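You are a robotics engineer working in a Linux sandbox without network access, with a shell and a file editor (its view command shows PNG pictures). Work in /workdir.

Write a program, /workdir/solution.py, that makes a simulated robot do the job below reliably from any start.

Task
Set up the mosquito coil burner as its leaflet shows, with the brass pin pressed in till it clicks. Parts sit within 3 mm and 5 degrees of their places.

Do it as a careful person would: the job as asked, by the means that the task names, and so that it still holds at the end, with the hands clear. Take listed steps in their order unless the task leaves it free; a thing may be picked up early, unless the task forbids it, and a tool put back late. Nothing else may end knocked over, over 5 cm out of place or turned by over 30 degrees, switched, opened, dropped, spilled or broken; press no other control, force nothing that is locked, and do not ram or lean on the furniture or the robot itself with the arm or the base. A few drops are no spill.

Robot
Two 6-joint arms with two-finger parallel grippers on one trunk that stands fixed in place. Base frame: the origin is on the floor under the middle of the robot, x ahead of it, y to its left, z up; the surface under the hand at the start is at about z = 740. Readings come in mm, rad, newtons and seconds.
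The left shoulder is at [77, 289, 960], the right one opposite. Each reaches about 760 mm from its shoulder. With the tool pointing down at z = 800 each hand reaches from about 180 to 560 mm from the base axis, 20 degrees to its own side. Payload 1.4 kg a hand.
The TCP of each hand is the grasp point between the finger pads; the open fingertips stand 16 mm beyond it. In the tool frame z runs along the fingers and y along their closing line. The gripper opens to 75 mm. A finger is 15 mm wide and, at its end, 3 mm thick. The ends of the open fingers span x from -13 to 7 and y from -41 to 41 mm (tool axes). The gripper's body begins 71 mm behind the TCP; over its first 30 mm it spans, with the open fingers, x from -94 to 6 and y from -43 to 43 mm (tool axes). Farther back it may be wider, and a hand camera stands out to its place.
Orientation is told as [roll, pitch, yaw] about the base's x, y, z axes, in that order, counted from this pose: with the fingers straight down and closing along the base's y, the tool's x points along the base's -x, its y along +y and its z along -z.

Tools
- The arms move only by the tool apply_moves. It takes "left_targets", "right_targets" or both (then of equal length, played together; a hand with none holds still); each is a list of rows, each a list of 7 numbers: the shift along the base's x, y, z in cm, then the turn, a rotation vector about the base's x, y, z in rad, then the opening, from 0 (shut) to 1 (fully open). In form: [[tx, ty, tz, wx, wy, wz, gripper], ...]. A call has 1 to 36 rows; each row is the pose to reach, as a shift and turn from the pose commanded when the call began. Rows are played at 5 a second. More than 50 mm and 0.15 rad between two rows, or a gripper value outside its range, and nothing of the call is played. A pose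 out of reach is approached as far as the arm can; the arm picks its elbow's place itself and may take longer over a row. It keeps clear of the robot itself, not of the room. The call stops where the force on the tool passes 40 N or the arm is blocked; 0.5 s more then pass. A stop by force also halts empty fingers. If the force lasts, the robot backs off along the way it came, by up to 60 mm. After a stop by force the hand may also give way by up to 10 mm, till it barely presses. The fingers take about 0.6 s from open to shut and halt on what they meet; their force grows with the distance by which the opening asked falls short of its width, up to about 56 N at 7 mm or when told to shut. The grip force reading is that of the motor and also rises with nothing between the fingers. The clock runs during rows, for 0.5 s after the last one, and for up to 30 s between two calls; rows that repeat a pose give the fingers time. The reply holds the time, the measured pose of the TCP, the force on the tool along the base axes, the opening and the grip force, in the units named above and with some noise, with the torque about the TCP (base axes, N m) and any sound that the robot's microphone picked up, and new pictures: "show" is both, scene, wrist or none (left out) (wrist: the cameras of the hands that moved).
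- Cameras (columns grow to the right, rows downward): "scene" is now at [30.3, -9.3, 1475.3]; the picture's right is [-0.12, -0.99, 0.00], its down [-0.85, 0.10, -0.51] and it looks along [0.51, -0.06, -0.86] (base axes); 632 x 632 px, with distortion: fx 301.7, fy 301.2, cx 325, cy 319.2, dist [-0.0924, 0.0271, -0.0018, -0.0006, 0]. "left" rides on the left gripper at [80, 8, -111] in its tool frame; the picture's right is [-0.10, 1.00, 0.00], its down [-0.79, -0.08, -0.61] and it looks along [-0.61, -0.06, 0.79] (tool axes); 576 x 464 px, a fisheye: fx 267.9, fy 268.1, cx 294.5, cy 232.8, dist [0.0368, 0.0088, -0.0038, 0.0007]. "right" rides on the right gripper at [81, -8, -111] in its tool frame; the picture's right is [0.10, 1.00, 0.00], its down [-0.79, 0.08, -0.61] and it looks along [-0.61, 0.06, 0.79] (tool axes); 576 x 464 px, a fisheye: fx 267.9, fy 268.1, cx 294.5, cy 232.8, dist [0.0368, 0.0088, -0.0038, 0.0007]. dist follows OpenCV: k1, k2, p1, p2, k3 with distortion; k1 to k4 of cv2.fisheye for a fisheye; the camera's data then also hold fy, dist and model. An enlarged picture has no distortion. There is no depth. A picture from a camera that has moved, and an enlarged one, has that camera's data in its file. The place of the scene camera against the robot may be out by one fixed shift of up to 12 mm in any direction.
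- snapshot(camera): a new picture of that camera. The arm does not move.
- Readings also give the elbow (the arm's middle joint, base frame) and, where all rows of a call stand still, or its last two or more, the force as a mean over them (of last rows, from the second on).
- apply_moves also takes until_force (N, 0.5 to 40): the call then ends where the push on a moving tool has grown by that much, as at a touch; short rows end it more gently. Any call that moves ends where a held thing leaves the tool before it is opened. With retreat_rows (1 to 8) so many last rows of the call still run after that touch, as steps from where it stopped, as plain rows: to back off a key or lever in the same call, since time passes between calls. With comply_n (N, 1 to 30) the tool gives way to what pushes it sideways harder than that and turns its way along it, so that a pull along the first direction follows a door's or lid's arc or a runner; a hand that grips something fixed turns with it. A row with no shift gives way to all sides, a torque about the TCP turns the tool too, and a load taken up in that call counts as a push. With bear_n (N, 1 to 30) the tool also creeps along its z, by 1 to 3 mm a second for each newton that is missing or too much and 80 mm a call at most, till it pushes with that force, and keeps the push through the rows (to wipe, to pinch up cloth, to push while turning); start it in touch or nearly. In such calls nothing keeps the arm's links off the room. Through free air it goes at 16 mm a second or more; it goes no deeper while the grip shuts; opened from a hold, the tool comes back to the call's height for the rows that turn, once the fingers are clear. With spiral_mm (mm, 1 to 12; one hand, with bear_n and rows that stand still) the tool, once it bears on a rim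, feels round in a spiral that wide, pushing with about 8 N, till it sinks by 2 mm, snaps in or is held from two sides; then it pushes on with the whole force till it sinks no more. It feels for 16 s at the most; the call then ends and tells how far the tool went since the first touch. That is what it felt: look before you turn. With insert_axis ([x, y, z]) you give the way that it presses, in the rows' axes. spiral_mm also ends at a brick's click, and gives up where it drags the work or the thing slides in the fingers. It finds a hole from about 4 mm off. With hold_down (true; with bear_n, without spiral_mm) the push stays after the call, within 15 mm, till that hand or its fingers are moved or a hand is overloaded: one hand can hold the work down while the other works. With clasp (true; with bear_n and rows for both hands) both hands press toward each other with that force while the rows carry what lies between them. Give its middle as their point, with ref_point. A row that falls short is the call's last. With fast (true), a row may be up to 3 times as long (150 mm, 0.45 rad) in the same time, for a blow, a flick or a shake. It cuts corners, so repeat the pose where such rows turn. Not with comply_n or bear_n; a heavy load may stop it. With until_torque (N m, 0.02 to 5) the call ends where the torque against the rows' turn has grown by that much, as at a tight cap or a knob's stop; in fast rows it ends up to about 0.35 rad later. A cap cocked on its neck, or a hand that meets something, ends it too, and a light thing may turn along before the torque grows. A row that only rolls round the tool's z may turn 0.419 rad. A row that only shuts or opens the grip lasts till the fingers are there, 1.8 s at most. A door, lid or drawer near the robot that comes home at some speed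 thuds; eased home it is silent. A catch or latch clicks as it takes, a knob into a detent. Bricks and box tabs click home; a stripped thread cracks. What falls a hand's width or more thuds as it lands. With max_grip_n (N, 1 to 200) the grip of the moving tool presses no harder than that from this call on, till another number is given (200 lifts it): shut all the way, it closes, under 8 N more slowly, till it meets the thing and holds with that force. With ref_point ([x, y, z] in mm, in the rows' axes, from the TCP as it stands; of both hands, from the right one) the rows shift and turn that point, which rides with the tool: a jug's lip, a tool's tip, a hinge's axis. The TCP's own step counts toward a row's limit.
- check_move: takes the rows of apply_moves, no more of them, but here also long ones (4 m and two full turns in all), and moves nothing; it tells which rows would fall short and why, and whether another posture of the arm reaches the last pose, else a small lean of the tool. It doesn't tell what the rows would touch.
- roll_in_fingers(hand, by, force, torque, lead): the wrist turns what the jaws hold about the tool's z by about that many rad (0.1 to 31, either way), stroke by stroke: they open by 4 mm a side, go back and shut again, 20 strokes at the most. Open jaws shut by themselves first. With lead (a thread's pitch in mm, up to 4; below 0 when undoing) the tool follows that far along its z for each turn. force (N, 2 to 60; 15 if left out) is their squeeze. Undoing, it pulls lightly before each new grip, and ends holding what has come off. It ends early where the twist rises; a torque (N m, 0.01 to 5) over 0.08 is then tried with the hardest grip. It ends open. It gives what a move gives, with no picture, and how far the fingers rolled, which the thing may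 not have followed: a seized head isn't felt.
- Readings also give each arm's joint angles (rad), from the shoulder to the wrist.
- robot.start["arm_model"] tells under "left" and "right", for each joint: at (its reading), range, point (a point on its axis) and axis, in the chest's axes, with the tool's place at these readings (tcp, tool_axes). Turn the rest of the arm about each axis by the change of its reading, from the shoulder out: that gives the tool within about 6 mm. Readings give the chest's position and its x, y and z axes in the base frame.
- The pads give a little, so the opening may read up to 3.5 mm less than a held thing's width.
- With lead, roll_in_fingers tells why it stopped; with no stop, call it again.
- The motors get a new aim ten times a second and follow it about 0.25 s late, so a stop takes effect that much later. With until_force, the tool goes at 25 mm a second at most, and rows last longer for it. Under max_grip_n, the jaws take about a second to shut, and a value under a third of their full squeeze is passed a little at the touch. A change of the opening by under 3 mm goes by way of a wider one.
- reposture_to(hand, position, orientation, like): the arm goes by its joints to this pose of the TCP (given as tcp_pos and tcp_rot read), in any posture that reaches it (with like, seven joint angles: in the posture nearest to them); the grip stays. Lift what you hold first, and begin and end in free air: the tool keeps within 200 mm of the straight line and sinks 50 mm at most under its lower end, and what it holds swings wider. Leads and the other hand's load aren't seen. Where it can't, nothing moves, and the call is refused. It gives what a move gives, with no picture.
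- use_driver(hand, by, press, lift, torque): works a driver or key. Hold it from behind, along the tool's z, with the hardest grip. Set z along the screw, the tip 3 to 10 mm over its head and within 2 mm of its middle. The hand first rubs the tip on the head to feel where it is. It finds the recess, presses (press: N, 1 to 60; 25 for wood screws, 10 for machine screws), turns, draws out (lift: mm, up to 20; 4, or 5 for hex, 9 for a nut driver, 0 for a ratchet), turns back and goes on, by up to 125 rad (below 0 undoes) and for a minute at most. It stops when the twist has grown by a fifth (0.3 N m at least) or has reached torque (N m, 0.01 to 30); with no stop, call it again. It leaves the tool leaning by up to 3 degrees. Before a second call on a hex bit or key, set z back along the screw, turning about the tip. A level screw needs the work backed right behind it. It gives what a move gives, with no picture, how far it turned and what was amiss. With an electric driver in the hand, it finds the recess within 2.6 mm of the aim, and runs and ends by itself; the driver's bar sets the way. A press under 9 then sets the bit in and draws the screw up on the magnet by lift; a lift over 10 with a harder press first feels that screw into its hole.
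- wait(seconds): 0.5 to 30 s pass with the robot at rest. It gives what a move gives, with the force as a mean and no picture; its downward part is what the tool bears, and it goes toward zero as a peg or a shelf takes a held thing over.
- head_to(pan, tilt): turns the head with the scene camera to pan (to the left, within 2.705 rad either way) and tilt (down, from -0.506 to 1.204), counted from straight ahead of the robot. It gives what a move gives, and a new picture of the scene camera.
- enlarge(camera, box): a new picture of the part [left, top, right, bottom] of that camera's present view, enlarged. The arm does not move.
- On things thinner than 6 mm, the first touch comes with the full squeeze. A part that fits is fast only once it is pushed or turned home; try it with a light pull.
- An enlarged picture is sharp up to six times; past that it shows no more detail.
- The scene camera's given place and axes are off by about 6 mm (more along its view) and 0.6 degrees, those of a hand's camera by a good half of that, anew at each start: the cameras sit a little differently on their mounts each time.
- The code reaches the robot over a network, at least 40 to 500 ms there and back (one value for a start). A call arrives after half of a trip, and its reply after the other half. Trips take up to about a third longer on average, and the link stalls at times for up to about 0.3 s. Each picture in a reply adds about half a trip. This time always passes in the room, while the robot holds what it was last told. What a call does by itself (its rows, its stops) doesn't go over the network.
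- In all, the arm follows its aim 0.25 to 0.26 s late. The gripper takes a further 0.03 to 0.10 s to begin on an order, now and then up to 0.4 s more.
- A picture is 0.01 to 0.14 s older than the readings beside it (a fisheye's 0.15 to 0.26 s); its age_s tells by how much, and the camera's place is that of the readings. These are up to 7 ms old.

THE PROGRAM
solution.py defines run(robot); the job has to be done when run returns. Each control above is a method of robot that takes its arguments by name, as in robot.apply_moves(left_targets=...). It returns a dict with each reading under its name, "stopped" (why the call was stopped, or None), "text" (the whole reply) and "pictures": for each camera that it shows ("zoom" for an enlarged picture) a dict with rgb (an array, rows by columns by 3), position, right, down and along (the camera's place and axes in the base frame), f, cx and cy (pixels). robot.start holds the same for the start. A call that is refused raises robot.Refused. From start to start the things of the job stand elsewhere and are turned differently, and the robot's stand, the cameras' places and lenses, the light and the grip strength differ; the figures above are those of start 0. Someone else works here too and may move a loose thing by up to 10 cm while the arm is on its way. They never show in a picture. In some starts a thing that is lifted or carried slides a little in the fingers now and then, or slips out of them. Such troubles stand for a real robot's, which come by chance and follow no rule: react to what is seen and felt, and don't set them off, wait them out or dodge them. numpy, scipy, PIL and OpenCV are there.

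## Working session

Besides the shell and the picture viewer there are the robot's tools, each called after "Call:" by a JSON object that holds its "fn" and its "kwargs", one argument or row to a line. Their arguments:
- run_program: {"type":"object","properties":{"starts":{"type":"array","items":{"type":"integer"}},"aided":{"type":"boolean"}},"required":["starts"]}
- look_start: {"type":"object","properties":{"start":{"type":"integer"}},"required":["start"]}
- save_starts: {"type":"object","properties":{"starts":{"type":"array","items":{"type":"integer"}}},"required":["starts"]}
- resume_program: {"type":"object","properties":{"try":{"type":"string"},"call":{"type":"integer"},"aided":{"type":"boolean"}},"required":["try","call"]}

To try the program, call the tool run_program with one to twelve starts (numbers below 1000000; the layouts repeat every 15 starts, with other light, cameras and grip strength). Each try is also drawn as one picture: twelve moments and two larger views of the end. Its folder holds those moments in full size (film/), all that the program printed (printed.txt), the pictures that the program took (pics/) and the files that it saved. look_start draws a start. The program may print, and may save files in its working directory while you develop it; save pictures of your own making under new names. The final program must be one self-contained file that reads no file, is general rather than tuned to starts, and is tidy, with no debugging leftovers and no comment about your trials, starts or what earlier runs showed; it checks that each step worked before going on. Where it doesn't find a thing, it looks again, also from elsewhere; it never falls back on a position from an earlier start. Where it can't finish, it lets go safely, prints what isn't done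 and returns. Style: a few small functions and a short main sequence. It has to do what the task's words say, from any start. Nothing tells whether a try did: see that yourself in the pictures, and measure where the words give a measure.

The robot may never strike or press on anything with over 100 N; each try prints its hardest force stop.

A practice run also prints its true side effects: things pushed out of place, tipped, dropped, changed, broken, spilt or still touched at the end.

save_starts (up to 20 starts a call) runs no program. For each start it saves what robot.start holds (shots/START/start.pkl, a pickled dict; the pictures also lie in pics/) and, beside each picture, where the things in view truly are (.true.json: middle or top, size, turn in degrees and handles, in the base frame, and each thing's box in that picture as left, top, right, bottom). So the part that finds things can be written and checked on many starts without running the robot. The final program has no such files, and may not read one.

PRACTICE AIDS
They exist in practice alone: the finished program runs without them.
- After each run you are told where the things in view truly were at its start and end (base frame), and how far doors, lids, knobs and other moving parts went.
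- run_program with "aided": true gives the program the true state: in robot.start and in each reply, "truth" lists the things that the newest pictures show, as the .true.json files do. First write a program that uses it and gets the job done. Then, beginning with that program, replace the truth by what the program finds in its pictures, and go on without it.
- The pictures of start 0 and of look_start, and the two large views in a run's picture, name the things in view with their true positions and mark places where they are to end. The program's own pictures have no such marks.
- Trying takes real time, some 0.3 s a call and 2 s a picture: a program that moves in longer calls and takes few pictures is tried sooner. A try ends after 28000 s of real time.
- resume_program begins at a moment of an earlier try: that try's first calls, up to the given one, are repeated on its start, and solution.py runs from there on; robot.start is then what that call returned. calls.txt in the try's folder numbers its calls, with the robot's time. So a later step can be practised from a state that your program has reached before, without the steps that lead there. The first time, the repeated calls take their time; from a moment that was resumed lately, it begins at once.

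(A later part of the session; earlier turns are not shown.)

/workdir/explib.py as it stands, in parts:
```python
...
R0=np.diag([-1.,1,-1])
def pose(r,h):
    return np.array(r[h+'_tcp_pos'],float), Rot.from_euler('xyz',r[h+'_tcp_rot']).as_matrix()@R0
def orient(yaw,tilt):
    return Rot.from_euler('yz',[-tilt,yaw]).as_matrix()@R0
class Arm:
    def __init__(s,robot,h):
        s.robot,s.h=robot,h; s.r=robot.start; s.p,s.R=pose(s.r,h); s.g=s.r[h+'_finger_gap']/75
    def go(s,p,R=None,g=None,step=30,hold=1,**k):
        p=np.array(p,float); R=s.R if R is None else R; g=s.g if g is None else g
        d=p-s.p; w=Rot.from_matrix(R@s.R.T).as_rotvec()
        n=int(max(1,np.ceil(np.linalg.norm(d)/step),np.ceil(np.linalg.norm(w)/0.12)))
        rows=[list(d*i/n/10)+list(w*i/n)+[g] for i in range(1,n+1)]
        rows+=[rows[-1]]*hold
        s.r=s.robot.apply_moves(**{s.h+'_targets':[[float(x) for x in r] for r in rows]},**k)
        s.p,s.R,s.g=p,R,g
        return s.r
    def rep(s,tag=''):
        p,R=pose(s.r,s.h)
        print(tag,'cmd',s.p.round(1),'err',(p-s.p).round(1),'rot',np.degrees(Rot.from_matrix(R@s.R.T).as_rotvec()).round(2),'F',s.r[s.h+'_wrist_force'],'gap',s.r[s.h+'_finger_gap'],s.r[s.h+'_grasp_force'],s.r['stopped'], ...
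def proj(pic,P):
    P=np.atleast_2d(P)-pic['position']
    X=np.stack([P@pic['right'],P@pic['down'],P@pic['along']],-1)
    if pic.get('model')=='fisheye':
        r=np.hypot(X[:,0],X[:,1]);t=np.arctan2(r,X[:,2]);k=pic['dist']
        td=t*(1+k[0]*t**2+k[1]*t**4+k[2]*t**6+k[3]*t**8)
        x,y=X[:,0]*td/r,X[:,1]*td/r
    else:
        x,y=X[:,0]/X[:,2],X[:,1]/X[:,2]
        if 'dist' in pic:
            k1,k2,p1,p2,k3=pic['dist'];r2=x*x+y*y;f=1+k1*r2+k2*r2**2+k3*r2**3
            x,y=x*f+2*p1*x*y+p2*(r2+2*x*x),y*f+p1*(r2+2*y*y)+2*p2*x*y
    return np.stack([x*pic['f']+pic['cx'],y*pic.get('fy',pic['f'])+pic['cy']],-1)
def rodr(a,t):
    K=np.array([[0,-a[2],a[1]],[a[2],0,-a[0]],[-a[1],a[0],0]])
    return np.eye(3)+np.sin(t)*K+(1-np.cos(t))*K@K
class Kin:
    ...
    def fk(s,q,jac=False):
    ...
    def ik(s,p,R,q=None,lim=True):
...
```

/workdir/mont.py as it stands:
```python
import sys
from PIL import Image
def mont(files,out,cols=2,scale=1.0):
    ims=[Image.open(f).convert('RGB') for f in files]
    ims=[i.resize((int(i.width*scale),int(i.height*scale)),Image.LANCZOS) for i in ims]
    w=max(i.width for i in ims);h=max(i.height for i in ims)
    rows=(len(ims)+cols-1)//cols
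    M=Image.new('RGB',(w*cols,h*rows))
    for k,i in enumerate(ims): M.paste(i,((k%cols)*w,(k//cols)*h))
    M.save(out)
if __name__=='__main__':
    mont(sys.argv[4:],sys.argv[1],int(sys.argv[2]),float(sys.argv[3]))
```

View /workdir/tmp/a.png

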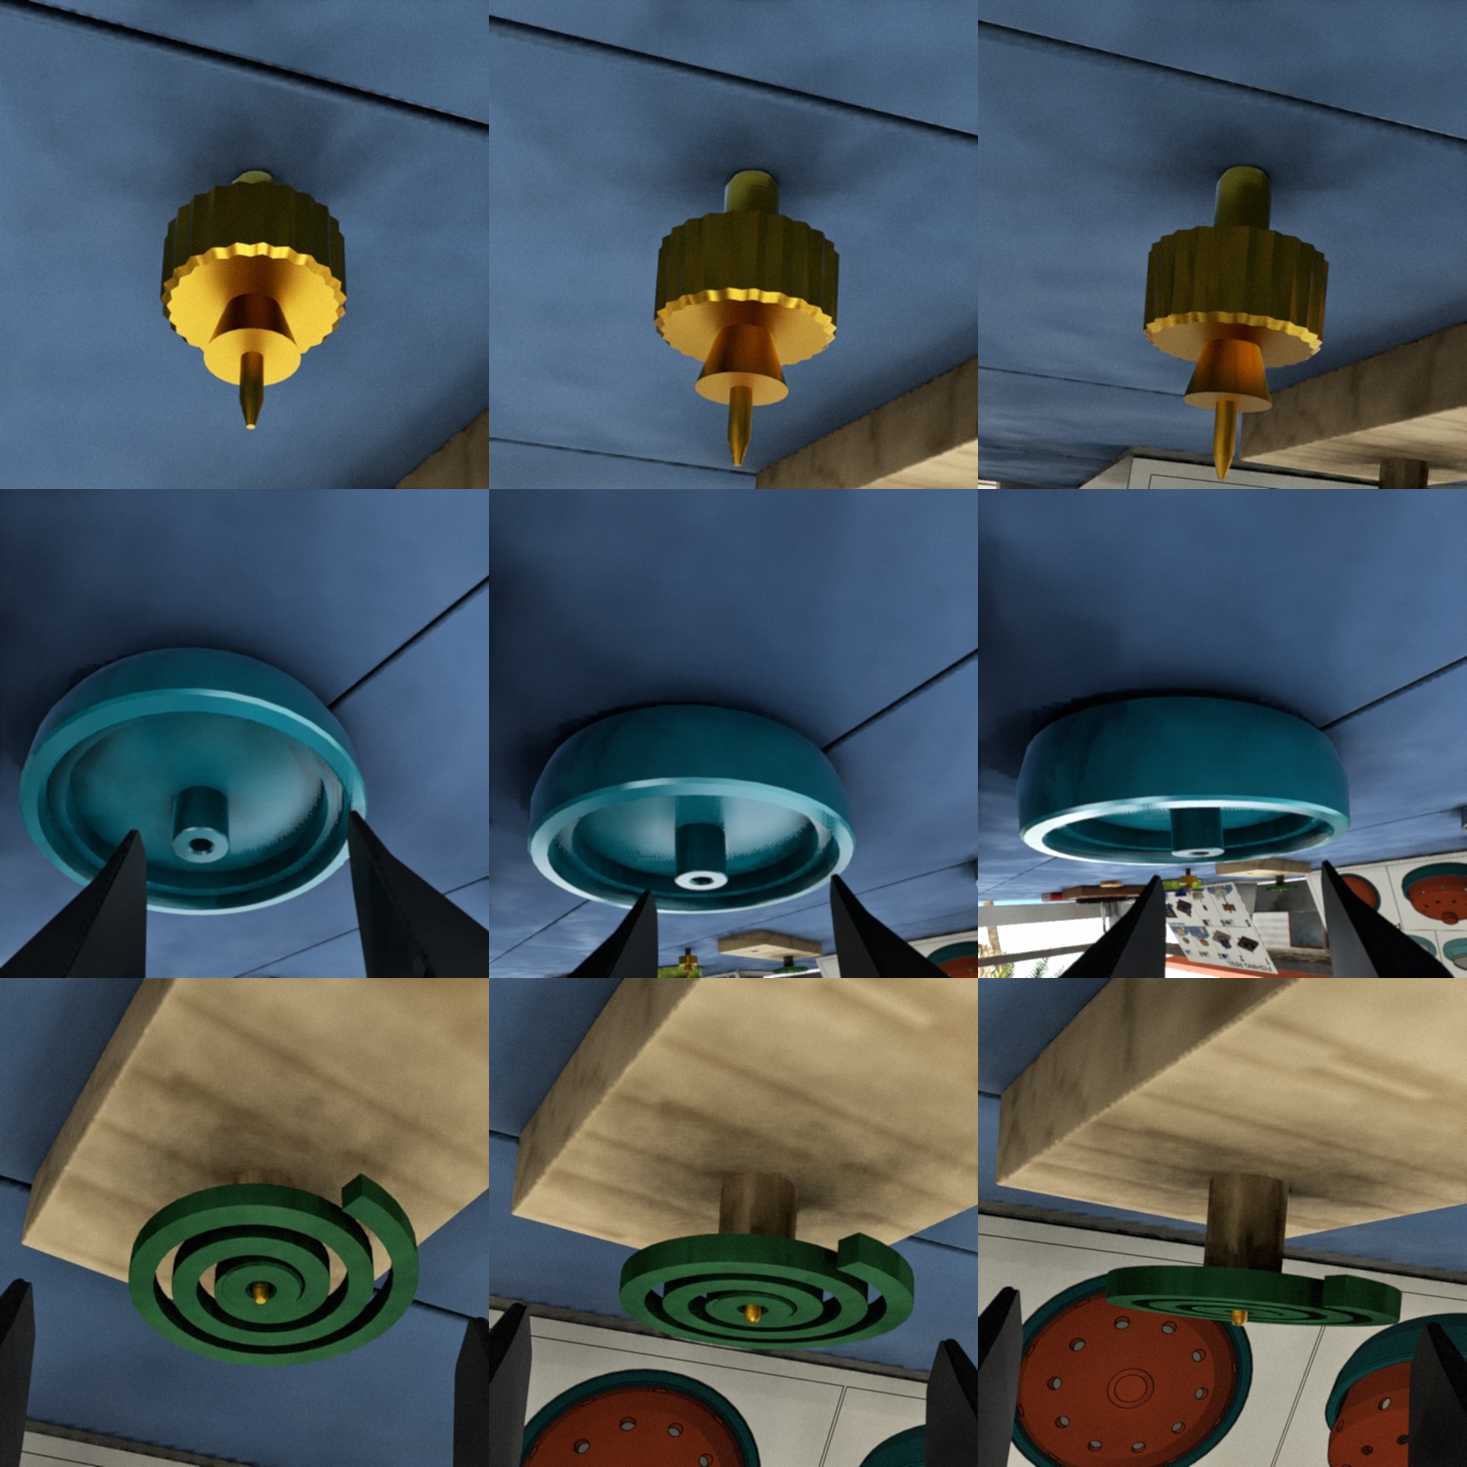

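```bash
cd /workdir; cat >> explib.py <<'E'
def Rz(a): return rodr([0,0,1],a)
class Arm2(Arm):
    def __init__(s,robot,h):
        super().__init__(robot,h); s.K=Kin(robot.start,h); s.base=s.K.pt[0]*[1,1,0]; s.side=1 if h=='left' else -1
    def az(s,p): return np.arctan2(p[1]-s.base[1],p[0]-s.base[0])
    def sync(s,p,R):
        s.r=s.robot.reposture_to(hand=s.h,position=[float(x) for x in p],orientation=[float(x) for x in Rot.from_matrix(R@R0.T).as_euler('xyz')]);s.p,s.R=np.array(p,float),R
    def park(s): s.go([240,450*s.side,960],orient(0.6*s.side,0))
    def go(s,p,R=None,g=None,step=35,hold=1,**k):
        p=np.array(p,float); R=s.R if R is None else R; g=s.g if g is None else g
        a0,a1=s.az(s.p),s.az(p); u0,u1=Rz(-a0)@(s.p-s.base),Rz(-a1)@(p-s.base)
        Q0,Q1=Rz(-a0)@s.R,Rz(-a1)@R; w=Rot.from_matrix(Q1@Q0.T).as_rotvec()
        n=int(max(1,np.ceil(np.hypot(np.linalg.norm(u1-u0),(a1-a0)*max(u0[0],u1[0]))/step),np.ceil((np.linalg.norm(w)+abs(a1-a0))/0.12)))
        rows=[]
        for i in range(1,n+1):
            t=i/n;Z=Rz(a0+(a1-a0)*t); pi=s.base+Z@(u0+(u1-u0)*t); Ri=Z@Rot.from_rotvec(w*t).as_matrix()@Q0
            rows.append(list((pi-s.p)/10)+list(Rot.from_matrix(Ri@s.R.T).as_rotvec())+[g])
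        rows+=[rows[-1]]*hold
        s.r=s.robot.apply_moves(**{s.h+'_targets':[[float(x) for x in r] for r in rows]},**k)
        s.p,s.R,s.g=p,R,g
        if s.r['stopped'] or np.linalg.norm(pose(s.r,s.h)[0]-p)>25: print('!!',s.r['stopped'],s.r['text'][:300])
        return s.r
def zoom(robot,cam,pic,P,rad,pad=20,mn=48):
    H,W=pic['rgb'].shape[:2]
    c=proj(pic,P)[0]; w=min(200,max(mn,rad*pic['f']/np.linalg.norm(P-pic['position'])+pad))
    c=np.clip(c,[w,w],[W-w,H-w])
    return robot.enlarge(camera=cam,box=[int(c[0]-w),int(c[1]-w),int(c[0]+w),int(c[1]+w)])['pictures']['zoom']
E
cat > solution.py <<'E'
import sys; sys.path.insert(0,'/workdir')
from explib import *
def run(robot):
    T={t['name']:np.array(t['centre']) for t in robot.start['truth']}
    arms={h:Arm2(robot,h) for h in ('left','right')}
    log=[];pics=[]
    for A in arms.values(): A.sync([240,450*A.side,960],orient(0.6*A.side,0))
    def shots(A,n,rad):
        r=A.go(A.p,show='wrist')
        for t in r.get('truth',[]): T[t['name']]=np.array(t['centre'])
        z=zoom(robot,A.h,r['pictures'][A.h],T[n],rad)
        pics.append((n,A.h,r,z))
    for n,h,dz,rad in [('ash pan','left',45,47),('burner cover','left',70,65)]:
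        A=arms[h]; first=True
        for t in (0,25,45,55):
            def tgt():
                p=T[n]; yaw=A.az(p); q=p+[0,0,dz]
                if n=='burner cover': q=q-Rz(yaw)@[30,0,0]
                return q,orient(yaw,np.radians(t))
            q,R=tgt()
            if A.K.ik(q,R)[1]>0.5: continue
            if first:
                A.go(q+[-40,0,80],R); shots(A,n,rad); first=False
            A.go(*tgt()); shots(A,n,rad)
        A.go(A.p+[0,0,100])
    A.go([400,330,880],orient(0.1,0.3))
    for g in (1,.66,.33,0):
        r=A.go(A.p,g=g,hold=3,show='wrist'); A.rep('g')
        pics.append(('fingers',A.h,r,robot.enlarge(camera='left',box=[174,130,414,370])['pictures']['zoom']))
    s=robot.snapshot(camera='scene')['pictures']['scene']
    pics.append(('side',A.h,A.r,zoom(robot,'scene',s,A.p+[-40,0,60],120)))
    B=arms['right']; B.go([380,-20,930],Rz(1.45)@orient(0,1.0),show='wrist')
    pics.append(('side',B.h,B.r,zoom(robot,'right',B.r['pictures']['right'],A.p+[-40,0,60],130)))
    A.go([400,330,775],orient(0.1,0.3))
    for i in list(range(14))+[-1]*12:
        r=A.go(A.p-[0,0,4 if i>=0 else -4],hold=2);A.rep();log.append((A.p,A.R,r))
    A.go(A.p+[0,0,40])
    r=A.go(A.p-[0,0,80],until_force=6,step=5);print(r['text']);A.rep()
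    r=robot.apply_moves(left_targets=[[0,0,3,0,0,0,0]]);print(r['left_tcp_pos'])
    pickle.dump((robot.start,log,pics),open('data.pkl','wb'))
E
```

```text
(no output)
```

Call:
{"fn": "run_program", "kwargs": {
  "starts": [12],
  "aided": true
}}

```text
start 12: the program crashed; ended at 3 s after 3 calls; force stops 0; side effects: none; picture: runs/006_start12/film.png
truly, at the start (base frame, mm): burner dish middle [487.0, 48.0, 756.0], turned 173.0 degrees; ash pan middle [638.0, 14.0, 750.0], turned 20.0 degrees; mosquito coil middle [426.0, -237.0, 778.0], turned -76.0 degrees; burner cover middle [519.0, 245.0, 780.0], turned 5.0 degrees; coil pin middle [422.0, -127.0, 761.0], turned -41.0 degrees; new drag disc middle [470.0, -530.0, 744.0], turned -90.0 degrees; coil rest middle [392.0, -246.0, 761.0], turned -76.0 degrees; reel spool middle [610.0, -505.0, 765.0], turned -90.0 degrees
truly, at the end (base frame, mm): burner dish middle [487.0, 48.0, 756.0], turned 173.0 degrees; ash pan middle [638.0, 14.0, 750.0], turned 20.0 degrees; mosquito coil middle [426.0, -237.0, 778.0], turned -76.0 degrees; burner cover middle [519.0, 245.0, 780.0], turned 5.0 degrees; coil pin middle [422.0, -127.0, 761.0], turned -41.0 degrees; new drag disc middle [470.0, -530.0, 744.0], turned -90.0 degrees; coil rest middle [392.0, -246.0, 761.0], turned -76.0 degrees; reel spool middle [610.0, -505.0, 765.0], turned -90.0 degrees
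Traceback (most recent call last):
  File "solution.py", line 23, in run
    A.go(q+[-40,0,80],R); shots(A,n,rad); first=False
    ~~~~^^^^^^^^^^^^^^^^
  File "/workdir/explib.py", line 85, in go
    s.r=s.robot.apply_moves(**{s.h+'_targets':[[float(x) for x in r] for r in rows]},**k)
        ~~~~~~~~~~~~~~~~~~~^^^^^^^^^^^^^^^^^^^^^^^^^^^^^^^^^^^^^^^^^^^^^^^^^^^^^^^^^^^^^^
Refused: 1.0013333333333332 is not a number from 0 to 1
```

```bash
cd /workdir; sed -i "s|s.g=s.r\[h+'_finger_gap'\]/75|s.g=1.0|" explib.py
```

```text
(no output)
```

Call:
{"fn": "run_program", "kwargs": {
  "starts": [12],
  "aided": true
}}

```text
start 12: the program ran to its end; ended at 104 s after 71 calls; force stops 0; side effects: none; picture: runs/007_start12/film.png
truly, at the start (base frame, mm): burner dish middle [487.0, 48.0, 756.0], turned 173.0 degrees; ash pan middle [638.0, 14.0, 750.0], turned 20.0 degrees; mosquito coil middle [426.0, -237.0, 778.0], turned -76.0 degrees; burner cover middle [519.0, 245.0, 780.0], turned 5.0 degrees; coil pin middle [422.0, -127.0, 761.0], turned -41.0 degrees; new drag disc middle [470.0, -530.0, 744.0], turned -90.0 degrees; coil rest middle [392.0, -246.0, 761.0], turned -76.0 degrees; reel spool middle [610.0, -505.0, 765.0], turned -90.0 degrees
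truly, at the end (base frame, mm): burner dish middle [487.0, 48.0, 756.0], turned 173.0 degrees; ash pan middle [638.0, 14.0, 750.0], turned 20.0 degrees; mosquito coil middle [426.0, -237.0, 778.0], turned -76.0 degrees; burner cover middle [519.0, 245.0, 780.0], turned 5.0 degrees; coil pin middle [422.0, -127.0, 761.0], turned -41.0 degrees; coil rest middle [392.0, -246.0, 761.0], turned -76.0 degrees
.5
 cmd [400. 330. 743.] err [ 2.8 -0.3 12.9] rot [ 0.17 -0.62 -0.31] F [-2.7, -0.4, 12.2] gap 0.0 45.0 None t 89.0
 cmd [400. 330. 747.] err [ 3.  -0.1  9.2] rot [ 0.17 -0.62 -0.31] F [-2.7, -1.3, 9.5] gap 0.0 44.9 None t 90.4
 cmd [400. 330. 751.] err [ 3.  -0.3  5.4] rot [ 0.17 -0.62 -0.31] F [-1.1, -0.4, 5.3] gap 0.0 44.9 None t 91.8
 cmd [400. 330. 755.] err [ 3.  -0.5  1.6] rot [ 0.17 -0.62 -0.31] F [-0.3, -0.6, 1.9] gap 0.0 44.7 None t 93.3
 cmd [400. 330. 759.] err [ 2.9 -0.2 -2. ] rot [ 0.17 -0.62 -0.19] F [1.6, 0.6, -0.4] gap 0.0 45.4 None t 94.7
 cmd [400. 330. 763.] err [-0.6 -0.4 -4.3] rot [ 0.1   0.12 -0.2 ] F [1.6, -0.1, -1.2] gap 0.0 45.7 None t 96.1
 cmd [400. 330. 767.] err [-1.  -0.7 -4.2] rot [ 0.1   0.12 -0.31] F [0.8, 0.9, -0.5] gap 0.0 45.1 None t 97.5
!! stopped in row 14 (left hand): the force on the tool changed by as much as was asked; the commanded pose now lies on the row's line, as far along as the tool got time: 102.5
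left_tcp_pos: [403.8, 329.9, 756.7]
left_tcp_rot: [0.002, -0.314, 0.096]
left_wrist_force: [1.0, 0.4, 0.3]
left_ft_torque: [0.06, 0.03, -0.04]
left_finger_gap: 0.0
left_grasp_force: 45.4
left_joint angles: [-0.086, 0.508, 0.0, 2.166, 0.152, 1.576, 0.01]
left_elbow: [208.1, 313.0, 1191.0]
time: 102.5
left_tcp_pos: [403.8, 329.9, 756.7]
left_tcp_rot: [0.002, -0.314, 0.096]
left_wrist_force: [1.0, 0.4, 0.3]
left_ft_torque: [0.06, 0.03, -0.04]
left_finger_gap: 0.0
left_grasp_force: 45.4
left_joint angles: [-0.086, 0.508, 0.0, 2.166, 0.152, 1.576, 0.01]
left_elbow: [208.1, 313.0, 1191.0]
right_tcp_pos: [381.1, -21.6, 932.6]
right_tcp_rot: [-0.003, -0.995, 1.442]
right_wrist_force: [0.7, 0.3, 0.2]
right_ft_torque: [0.01, -0.01, -0.03]
right_finger_gap: 75.1
right_grasp_force: 0.1
right_joint angles: [0.492, 0.182, 0.0, 2.058, 0.168, 0.824, -0.648]
right_elbow: [119.9, -268.0, 1219.9]
left joints allow a turn about the tool's z of: [2.094, -2.094]
chest position: [0.0, -0.2, 959.9]
chest axes: [[1.0, 0.0, 0.0], [0.0, 1.0, 0.0], [0.0, 0.0, 1.0]]
head pan, tilt: [0.075, 1.037]
stopped in row 14 (left hand): the force on the tool changed by as much as was asked; the commanded pose now lies on the row's line, as far along as the tool got
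 cmd [400. 330. 727.] err [ 3.8 -0.1 29.7] rot [ 0.19 -0.79 -0.19] F [1.0, 0.4, 0.3] gap 0.0 45.4 stopped in row 14 (left hand): the force on the tool changed by as much as was asked; the commanded pose now lies on the row's line, as far along as the tool got t 102.5
[397.5, 329.3, 779.4]
```

```bash
cd /workdir; head -26 runs/007_start12/printed.txt; python3 - <<'E'
from explib import *
from PIL import Image
st,log,pics=pickle.load(open('runs/007_start12/data.pkl','rb'))
for i,(n,h,r,z) in enumerate(pics):
    Image.fromarray(z['rgb']).save(f'tmp/y{i}.png')
    print(i,n,r[h+'_joint angles'],z['f'])
K=Kin(st,'left');q=None
X=[];Y=[]
for k,(p,R,r) in enumerate(log):
    q,e=K.ik(p,R,q); qm,_=K.ik(*pose(r,'left'),q)
    J=K.fk(qm,True)[2]; tau=J[:3].T@r['left_wrist_force']/1000+J[3:].T@r['left_ft_torque']
    X.append(qm-q);Y.append(tau)
X=np.array(X);Y=np.array(Y)
for j in range(6): print(j,np.polyfit(X[:,j],Y[:,j],1),np.ptp(X[:,j]))
E
python3 mont.py tmp/a.png 4 0.66 tmp/y{0,1,2,3,4,5,6,7,8,9,10,11}.png;python3 mont.py tmp/b.png 2 1 tmp/y{12,13}.png; ls tmp
```

```text
g cmd [400. 330. 880.] err [-1.5 -1.5  0.6] rot [ 0.21 -0.5  -0.58] F [-1.7, 0.1, 0.1] gap 75.1 0.0 None t 43.7
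g cmd [400. 330. 880.] err [-1.6 -1.3  1.3] rot [ 0.19 -0.21 -0.46] F [-1.4, -0.2, 0.3] gap 50.0 0.0 None t 46.1
g cmd [400. 330. 880.] err [-1.5 -1.3  1.2] rot [ 0.19 -0.21 -0.46] F [-0.9, -0.2, 0.2] gap 25.2 0.1 None t 48.6
g cmd [400. 330. 880.] err [-1.5 -1.2  1.2] rot [ 0.19 -0.21 -0.41] F [0.0, -0.5, 0.6] gap 0.0 45.6 None t 51.1
 cmd [400. 330. 771.] err [ 2.9 -0.1  4.2] rot [ 0.28 -0.66 -0.33] F [0.0, 0.2, 0.9] gap 0.0 45.4 None t 61.8
 cmd [400. 330. 767.] err [ 3.2 -0.3  4.6] rot [ 0.18 -0.67 -0.37] F [1.0, 0.2, 0.6] gap 0.0 45.3 None t 63.2
 cmd [400. 330. 763.] err [ 3.1 -0.4  4.8] rot [ 0.18 -0.67 -0.31] F [0.8, -0.6, 0.3] gap 0.0 45.4 None t 64.7
 cmd [400. 330. 759.] err [ 2.7 -0.5  4.4] rot [ 0.18 -0.67 -0.31] F [-0.3, 0.5, 1.2] gap 0.0 44.6 None t 66.1
 cmd [400. 330. 755.] err [ 3.3 -0.1  5.5] rot [ 0.19 -0.79 -0.31] F [0.5, -0.2, 1.3] gap 0.0 45.5 None t 67.5
 cmd [400. 330. 751.] err [ 2.9 -0.1  5.5] rot [ 0.18 -0.73 -0.31] F [-0.8, -0.5, 4.0] gap 0.0 45.7 None t 68.9
 cmd [400. 330. 747.] err [ 2.9 -0.4  9.2] rot [ 0.18 -0.73 -0.31] F [-1.3, -0.4, 7.1] gap 0.0 45.0 None t 70.3
 cmd [400. 330. 743.] err [ 2.9 -0.5 13. ] rot [ 0.18 -0.73 -0.31] F [-1.8, -0.6, 11.3] gap 0.0 45.2 None t 71.7
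 cmd [400. 330. 739.] err [ 2.8 -0.3 16.8] rot [ 0.18 -0.73 -0.31] F [-3.4, -0.2, 13.3] gap 0.0 45.5 None t 73.1
 cmd [400. 330. 735.] err [ 2.9 -0.6 20.5] rot [ 0.18 -0.73 -0.31] F [-5.0, -0.5, 18.0] gap 0.0 45.2 None t 74.6
 cmd [400. 330. 731.] err [ 2.6 -0.3 24.4] rot [ 0.18 -0.73 -0.31] F [-6.0, -0.9, 21.0] gap 0.0 45.3 None t 76.0
!! None time: 77.4
left_tcp_pos: [402.6, 329.7, 755.1]
left_tcp_rot: [0.004, -0.313, 0.094]
left_wrist_force: [-7.1, -0.9, 24.8]
left_mean force: [-7.78, -0.82, 24.8]
left_ft_torque: [0.0, 0.1, 0.0]
left_finger_gap: 0.0
left_grasp_force: 45.3
left_joint angles: [-0.086, 0.513, 0.0, 2.169, 0.147, 1.576, 0.00
 cmd [400. 330. 727.] err [ 2.6 -0.3 28.1] rot [ 0.29 -0.72 -0.27] F [-7.1, -0.9, 24.8] gap 0.0 45.3 None t 77.4
!! None time: 78.8
0 ash pan [0.492, 0.866, 0.0, 1.15, 0.346, 1.588, 0.021] 675.5
1 ash pan [0.464, 1.154, 0.0, 0.922, 0.284, 1.581, 0.009] 603.8
2 ash pan [0.463, 1.087, 0.0, 1.23, -0.112, 1.574, 0.003] 585.1
3 burner cover [0.134, 0.686, 0.0, 1.124, 1.34, 1.574, 0.007] 897.3
4 burner cover [0.124, 0.883, 0.0, 1.063, 1.199, 1.574, 0.003] 681.4
5 burner cover [0.122, 0.496, 0.0, 1.766, 0.456, 1.573, 0.003] 597.7
6 burner cover [0.122, 0.321, 0.0, 2.183, -0.127, 1.574, 0.003] 522.3
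7 burner cover [0.122, 0.298, 0.0, 2.368, -0.471, 1.574, 0.003] 478.2
8 fingers [-0.082, 0.209, 0.0, 1.988, 0.635, 1.576, 0.007] 553.9
9 fingers [-0.084, 0.213, 0.0, 1.981, 0.644, 1.576, 0.007] 553.9
10 fingers [-0.084, 0.213, 0.0, 1.981, 0.644, 1.576, 0.007] 553.9
11 fingers [-0.084, 0.213, 0.0, 1.981, 0.642, 1.576, 0.007] 553.9
12 side [-0.084, 0.213, 0.0, 1.981, 0.642, 1.576, 0.007] 1269.7
13 side [0.49, 0.178, 0.0, 2.058, 0.168, 0.824, -0.646] 767.9
0 [11.58419574  0.05054241] 0.0015552957252899652
1 [70.01074438 -0.17679483] 0.12339558897053277
2 [92.29300995 -0.41949005] 0.016598846871895834
3 [14.82436003 -0.1077459 ] 0.13264461422141813
4 [-8.7892741  -0.02173819] 0.0025834925831969002
5 [3.30759655 0.01037082] 0.0025754446761175427
a.png
b.png
c.png
y0.png
y1.png
y10.png
y11.png
y12.png
y13.png
y2.png
y3.png
y4.png
y5.png
y6.png
y7.png
y8.png
y9.png
z0.png
z1.png
z10.png
z11.png
z12.png
z13.png
z14.png
z15.png
z16.png
z17.png
z18.png
z19.png
z2.png
z20.png
z21.png
z22.png
z3.png
z4.png
z5.png
z6.png
z7.png
z8.png
z9.png
```

View /workdir/tmp/a.png

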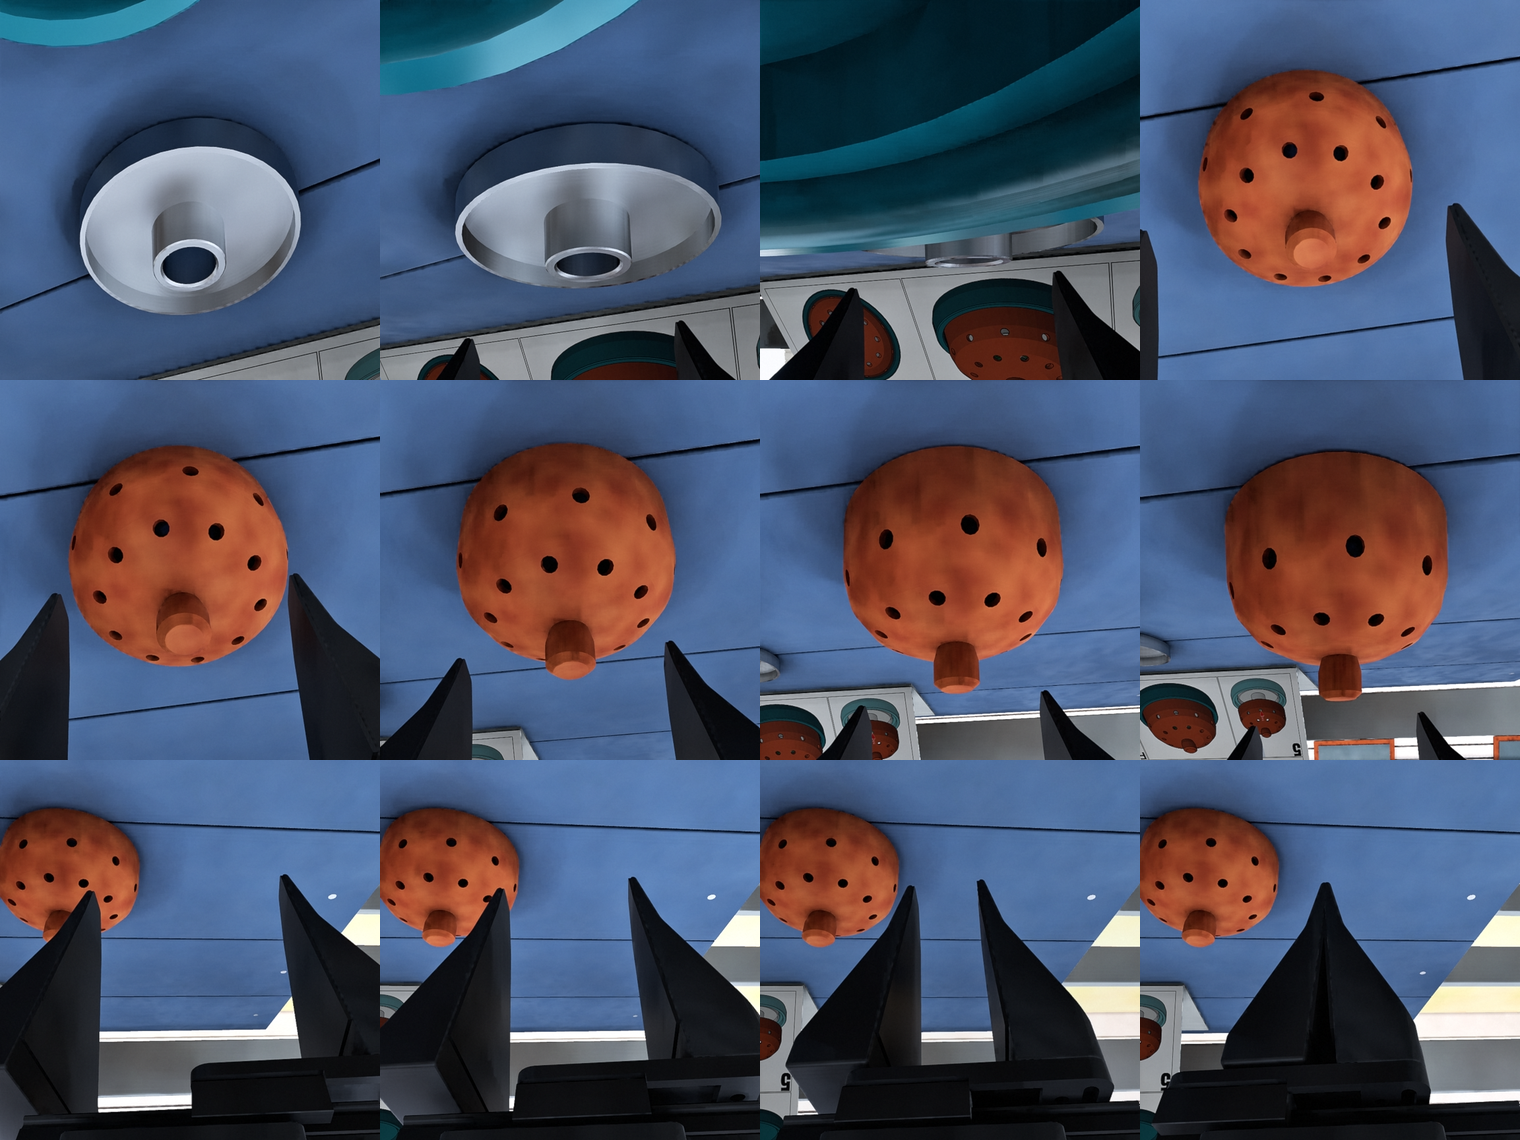

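View /workdir/tmp/b.png

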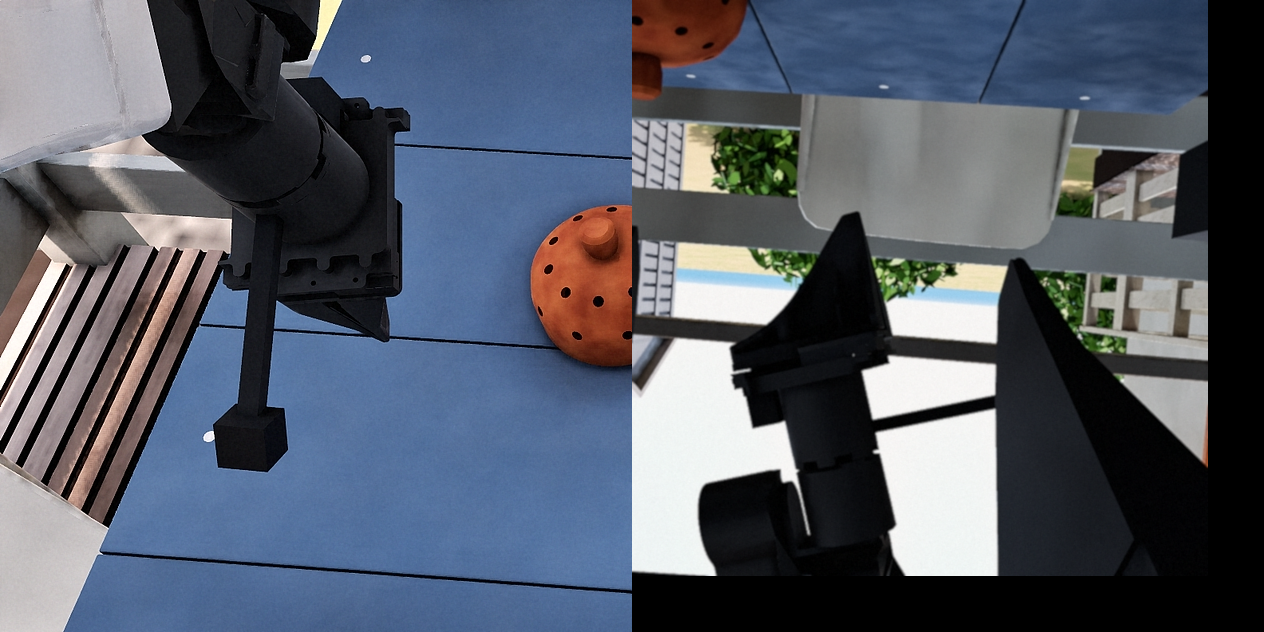

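```bash
cd /workdir; python3 - <<'E'
from explib import *
np.set_printoptions(suppress=True,linewidth=200)
st,log,pics=pickle.load(open('runs/007_start12/data.pkl','rb'))
K=Kin(st,'left');q=None
for k,(p,R,r) in enumerate(log[3:20:2]):
    q,e=K.ik(p,R,q); qm,_=K.ik(*pose(r,'left'),q)
    J=K.fk(qm,True)[2]; tau=J[:3].T@r['left_wrist_force']/1000+J[3:].T@r['left_ft_torque']
    print(((qm-q)*1000).round(0),tau.round(2),r['left_wrist_force'],r['left_ft_torque'],r['left_tcp_pos'])
print(J.round(2))
print({k:v for k,v in r.items() if k!='text'})
E
```

```text
[  3. -13.  -2.   3.   1.  -3.] [-0.19 -0.32 -0.11  0.04  0.11 -0.02] [-0.3, 0.5, 1.2] [0.02, 0.02, 0.01] [402.7, 329.5, 763.4]
[  2. -17.  -2.   5.   1.  -4.] [ 0.18 -1.11 -0.4   0.09 -0.13  0.  ] [-0.8, -0.5, 4.0] [-0.05, 0.01, -0.03] [402.9, 329.9, 756.5]
[  3. -40.  -5.  32.   1.  -3.] [ 0.16 -3.22 -1.34  0.15 -0.11  0.02] [-1.8, -0.6, 11.3] [-0.04, 0.06, -0.01] [402.9, 329.5, 756.0]
[  3. -65.  -7.  59.   1.  -2.] [ 0.03 -4.7  -1.22  0.75 -0.04 -0.  ] [-5.0, -0.5, 18.0] [-0.04, 0.11, -0.01] [402.9, 329.4, 755.5]
[  3. -91.  -8.  85.   3.  -2.] [ 0.1  -6.47 -1.62  1.03 -0.02  0.  ] [-7.1, -0.9, 24.8] [0.0, 0.1, 0.0] [402.6, 329.7, 755.1]
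[   3. -111.   -9.  113.    2.   -3.] [ 0.08 -7.64 -1.18  1.76 -0.05 -0.01] [-10.5, -1.1, 30.9] [-0.04, 0.15, -0.02] [401.6, 329.7, 753.1]
[  3. -88. -10.  88.   3.  -3.] [ 0.01 -6.36 -1.13  1.38 -0.01 -0.02] [-8.4, -0.7, 25.4] [-0.04, 0.14, -0.02] [402.7, 329.8, 754.8]
[  3. -64.  -9.  62.   3.  -3.] [ 0.36 -5.17 -1.2   0.9  -0.17  0.02] [-5.9, -1.5, 20.0] [-0.02, 0.08, -0.02] [402.7, 329.8, 755.4]
[  3. -39.  -7.  35.   1.  -3.] [ 0.08 -3.32 -1.12  0.35  0.01 -0.03] [-2.7, -0.4, 12.2] [0.03, 0.08, -0.02] [402.8, 329.7, 755.9]
[[  29.9  -203.25 -432.7  -241.31  -14.36    4.12]
 [-342.8   -17.45  -37.15  -20.72  165.7   -43.84]
 [   0.   -324.12 -195.14  -31.64    0.4    -0.1 ]
 [   0.     -0.09   -0.09   -0.09    0.95   -0.3 ]
 [   0.      1.      1.      1.      0.08   -0.03]
 [  -1.      0.      0.     -0.      0.31    0.95]]
{'stopped': None, 'time': 89.0, 'left_tcp_pos': [402.8, 329.7, 755.9], 'left_tcp_rot': [0.002, -0.311, 0.094], 'left_wrist_force': [-2.7, -0.4, 12.2], 'left_mean force': [-3.25, -0.9, 12.75], 'left_ft_torque': [0.03, 0.08, -0.02], 'left_finger_gap': 0.0, 'left_grasp_force': 45.0, 'left_joint angles': [-0.086, 0.511, 0.0, 2.166, 0.154, 1.576, 0.009], 'left_elbow': [209.0, 312.9, 1189.9], 'right_tcp_pos': [381.0, -21.4, 932.7], 'right_tcp_rot': [-0.005, -0.997, 1.443], 'right_wrist_force': [-1.0, -0.4, 1.4], 'right_mean force': [-0.21, -0.29, 0.29], 'right_ft_torque': [-0.02, -0.03, 0.0], 'right_finger_gap': 75.1, 'right_grasp_force': 0.1, 'right_joint angles': [0.492, 0.182, 0.0, 2.058, 0.168, 0.824, -0.648], 'right_elbow': [118.9, -267.9, 1219.8], "left joints allow a turn about the tool's z of": [2.094, -2.094], 'chest position': [-0.2, -0.3, 959.9], 'chest axes': [[1.0, 0.0, 0.0002], [0.0, 1.0, 0.0002], [-0.0002, -0.0002, 1.0]], 'head pan, tilt':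 [0.075, 1.037], 'truth': [{'name': 'burner dish', 'centre': [487.0, 48.0, 756.0], 'size': [126.0, 126.0, 33.0], 'yaw': 173.0, 'tilt': 0, 'foot_top_z': [740.0, 773.0]}, {'name': 'ash pan', 'centre': [638.0, 14.0, 750.0], 'size': [94.0, 94.0, 20.0], 'yaw': 20.0, 'tilt': 0, 'foot_top_z': [740.0, 760.0], 'handles': [[638.0, 14.0, 753.0]]}, {'name': 'mosquito coil', 'centre': [426.0, -237.0, 778.0], 'size': [54.0, 51.0, 5.0], 'yaw': -76.0, 'tilt': 0, 'foot_top_z': [776.0, 781.0]}, {'name': 'burner cover', 'centre': [519.0, 245.0, 780.0], 'size': [110.0, 110.0, 80.0], 'yaw': 5.0, 'tilt': 0, 'foot_top_z': [740.0, 820.0], 'handles': [[519.0, 245.0, 811.0]]}, {'name': 'coil pin', 'centre': [422.0, -127.0, 761.0], 'size': [26.0, 26.0, 43.0], 'yaw': -41.0, 'tilt': 0, 'foot_top_z': [740.0, 783.0]}, {'name': 'coil rest', 'centre': [392.0, -246.0, 761.0], 'size': [70.0, 150.0, 43.0], 'yaw': -76.0, 'tilt': 0, 'foot_top_z': [740.0, 783.0]}], 'pictures': {}}
```

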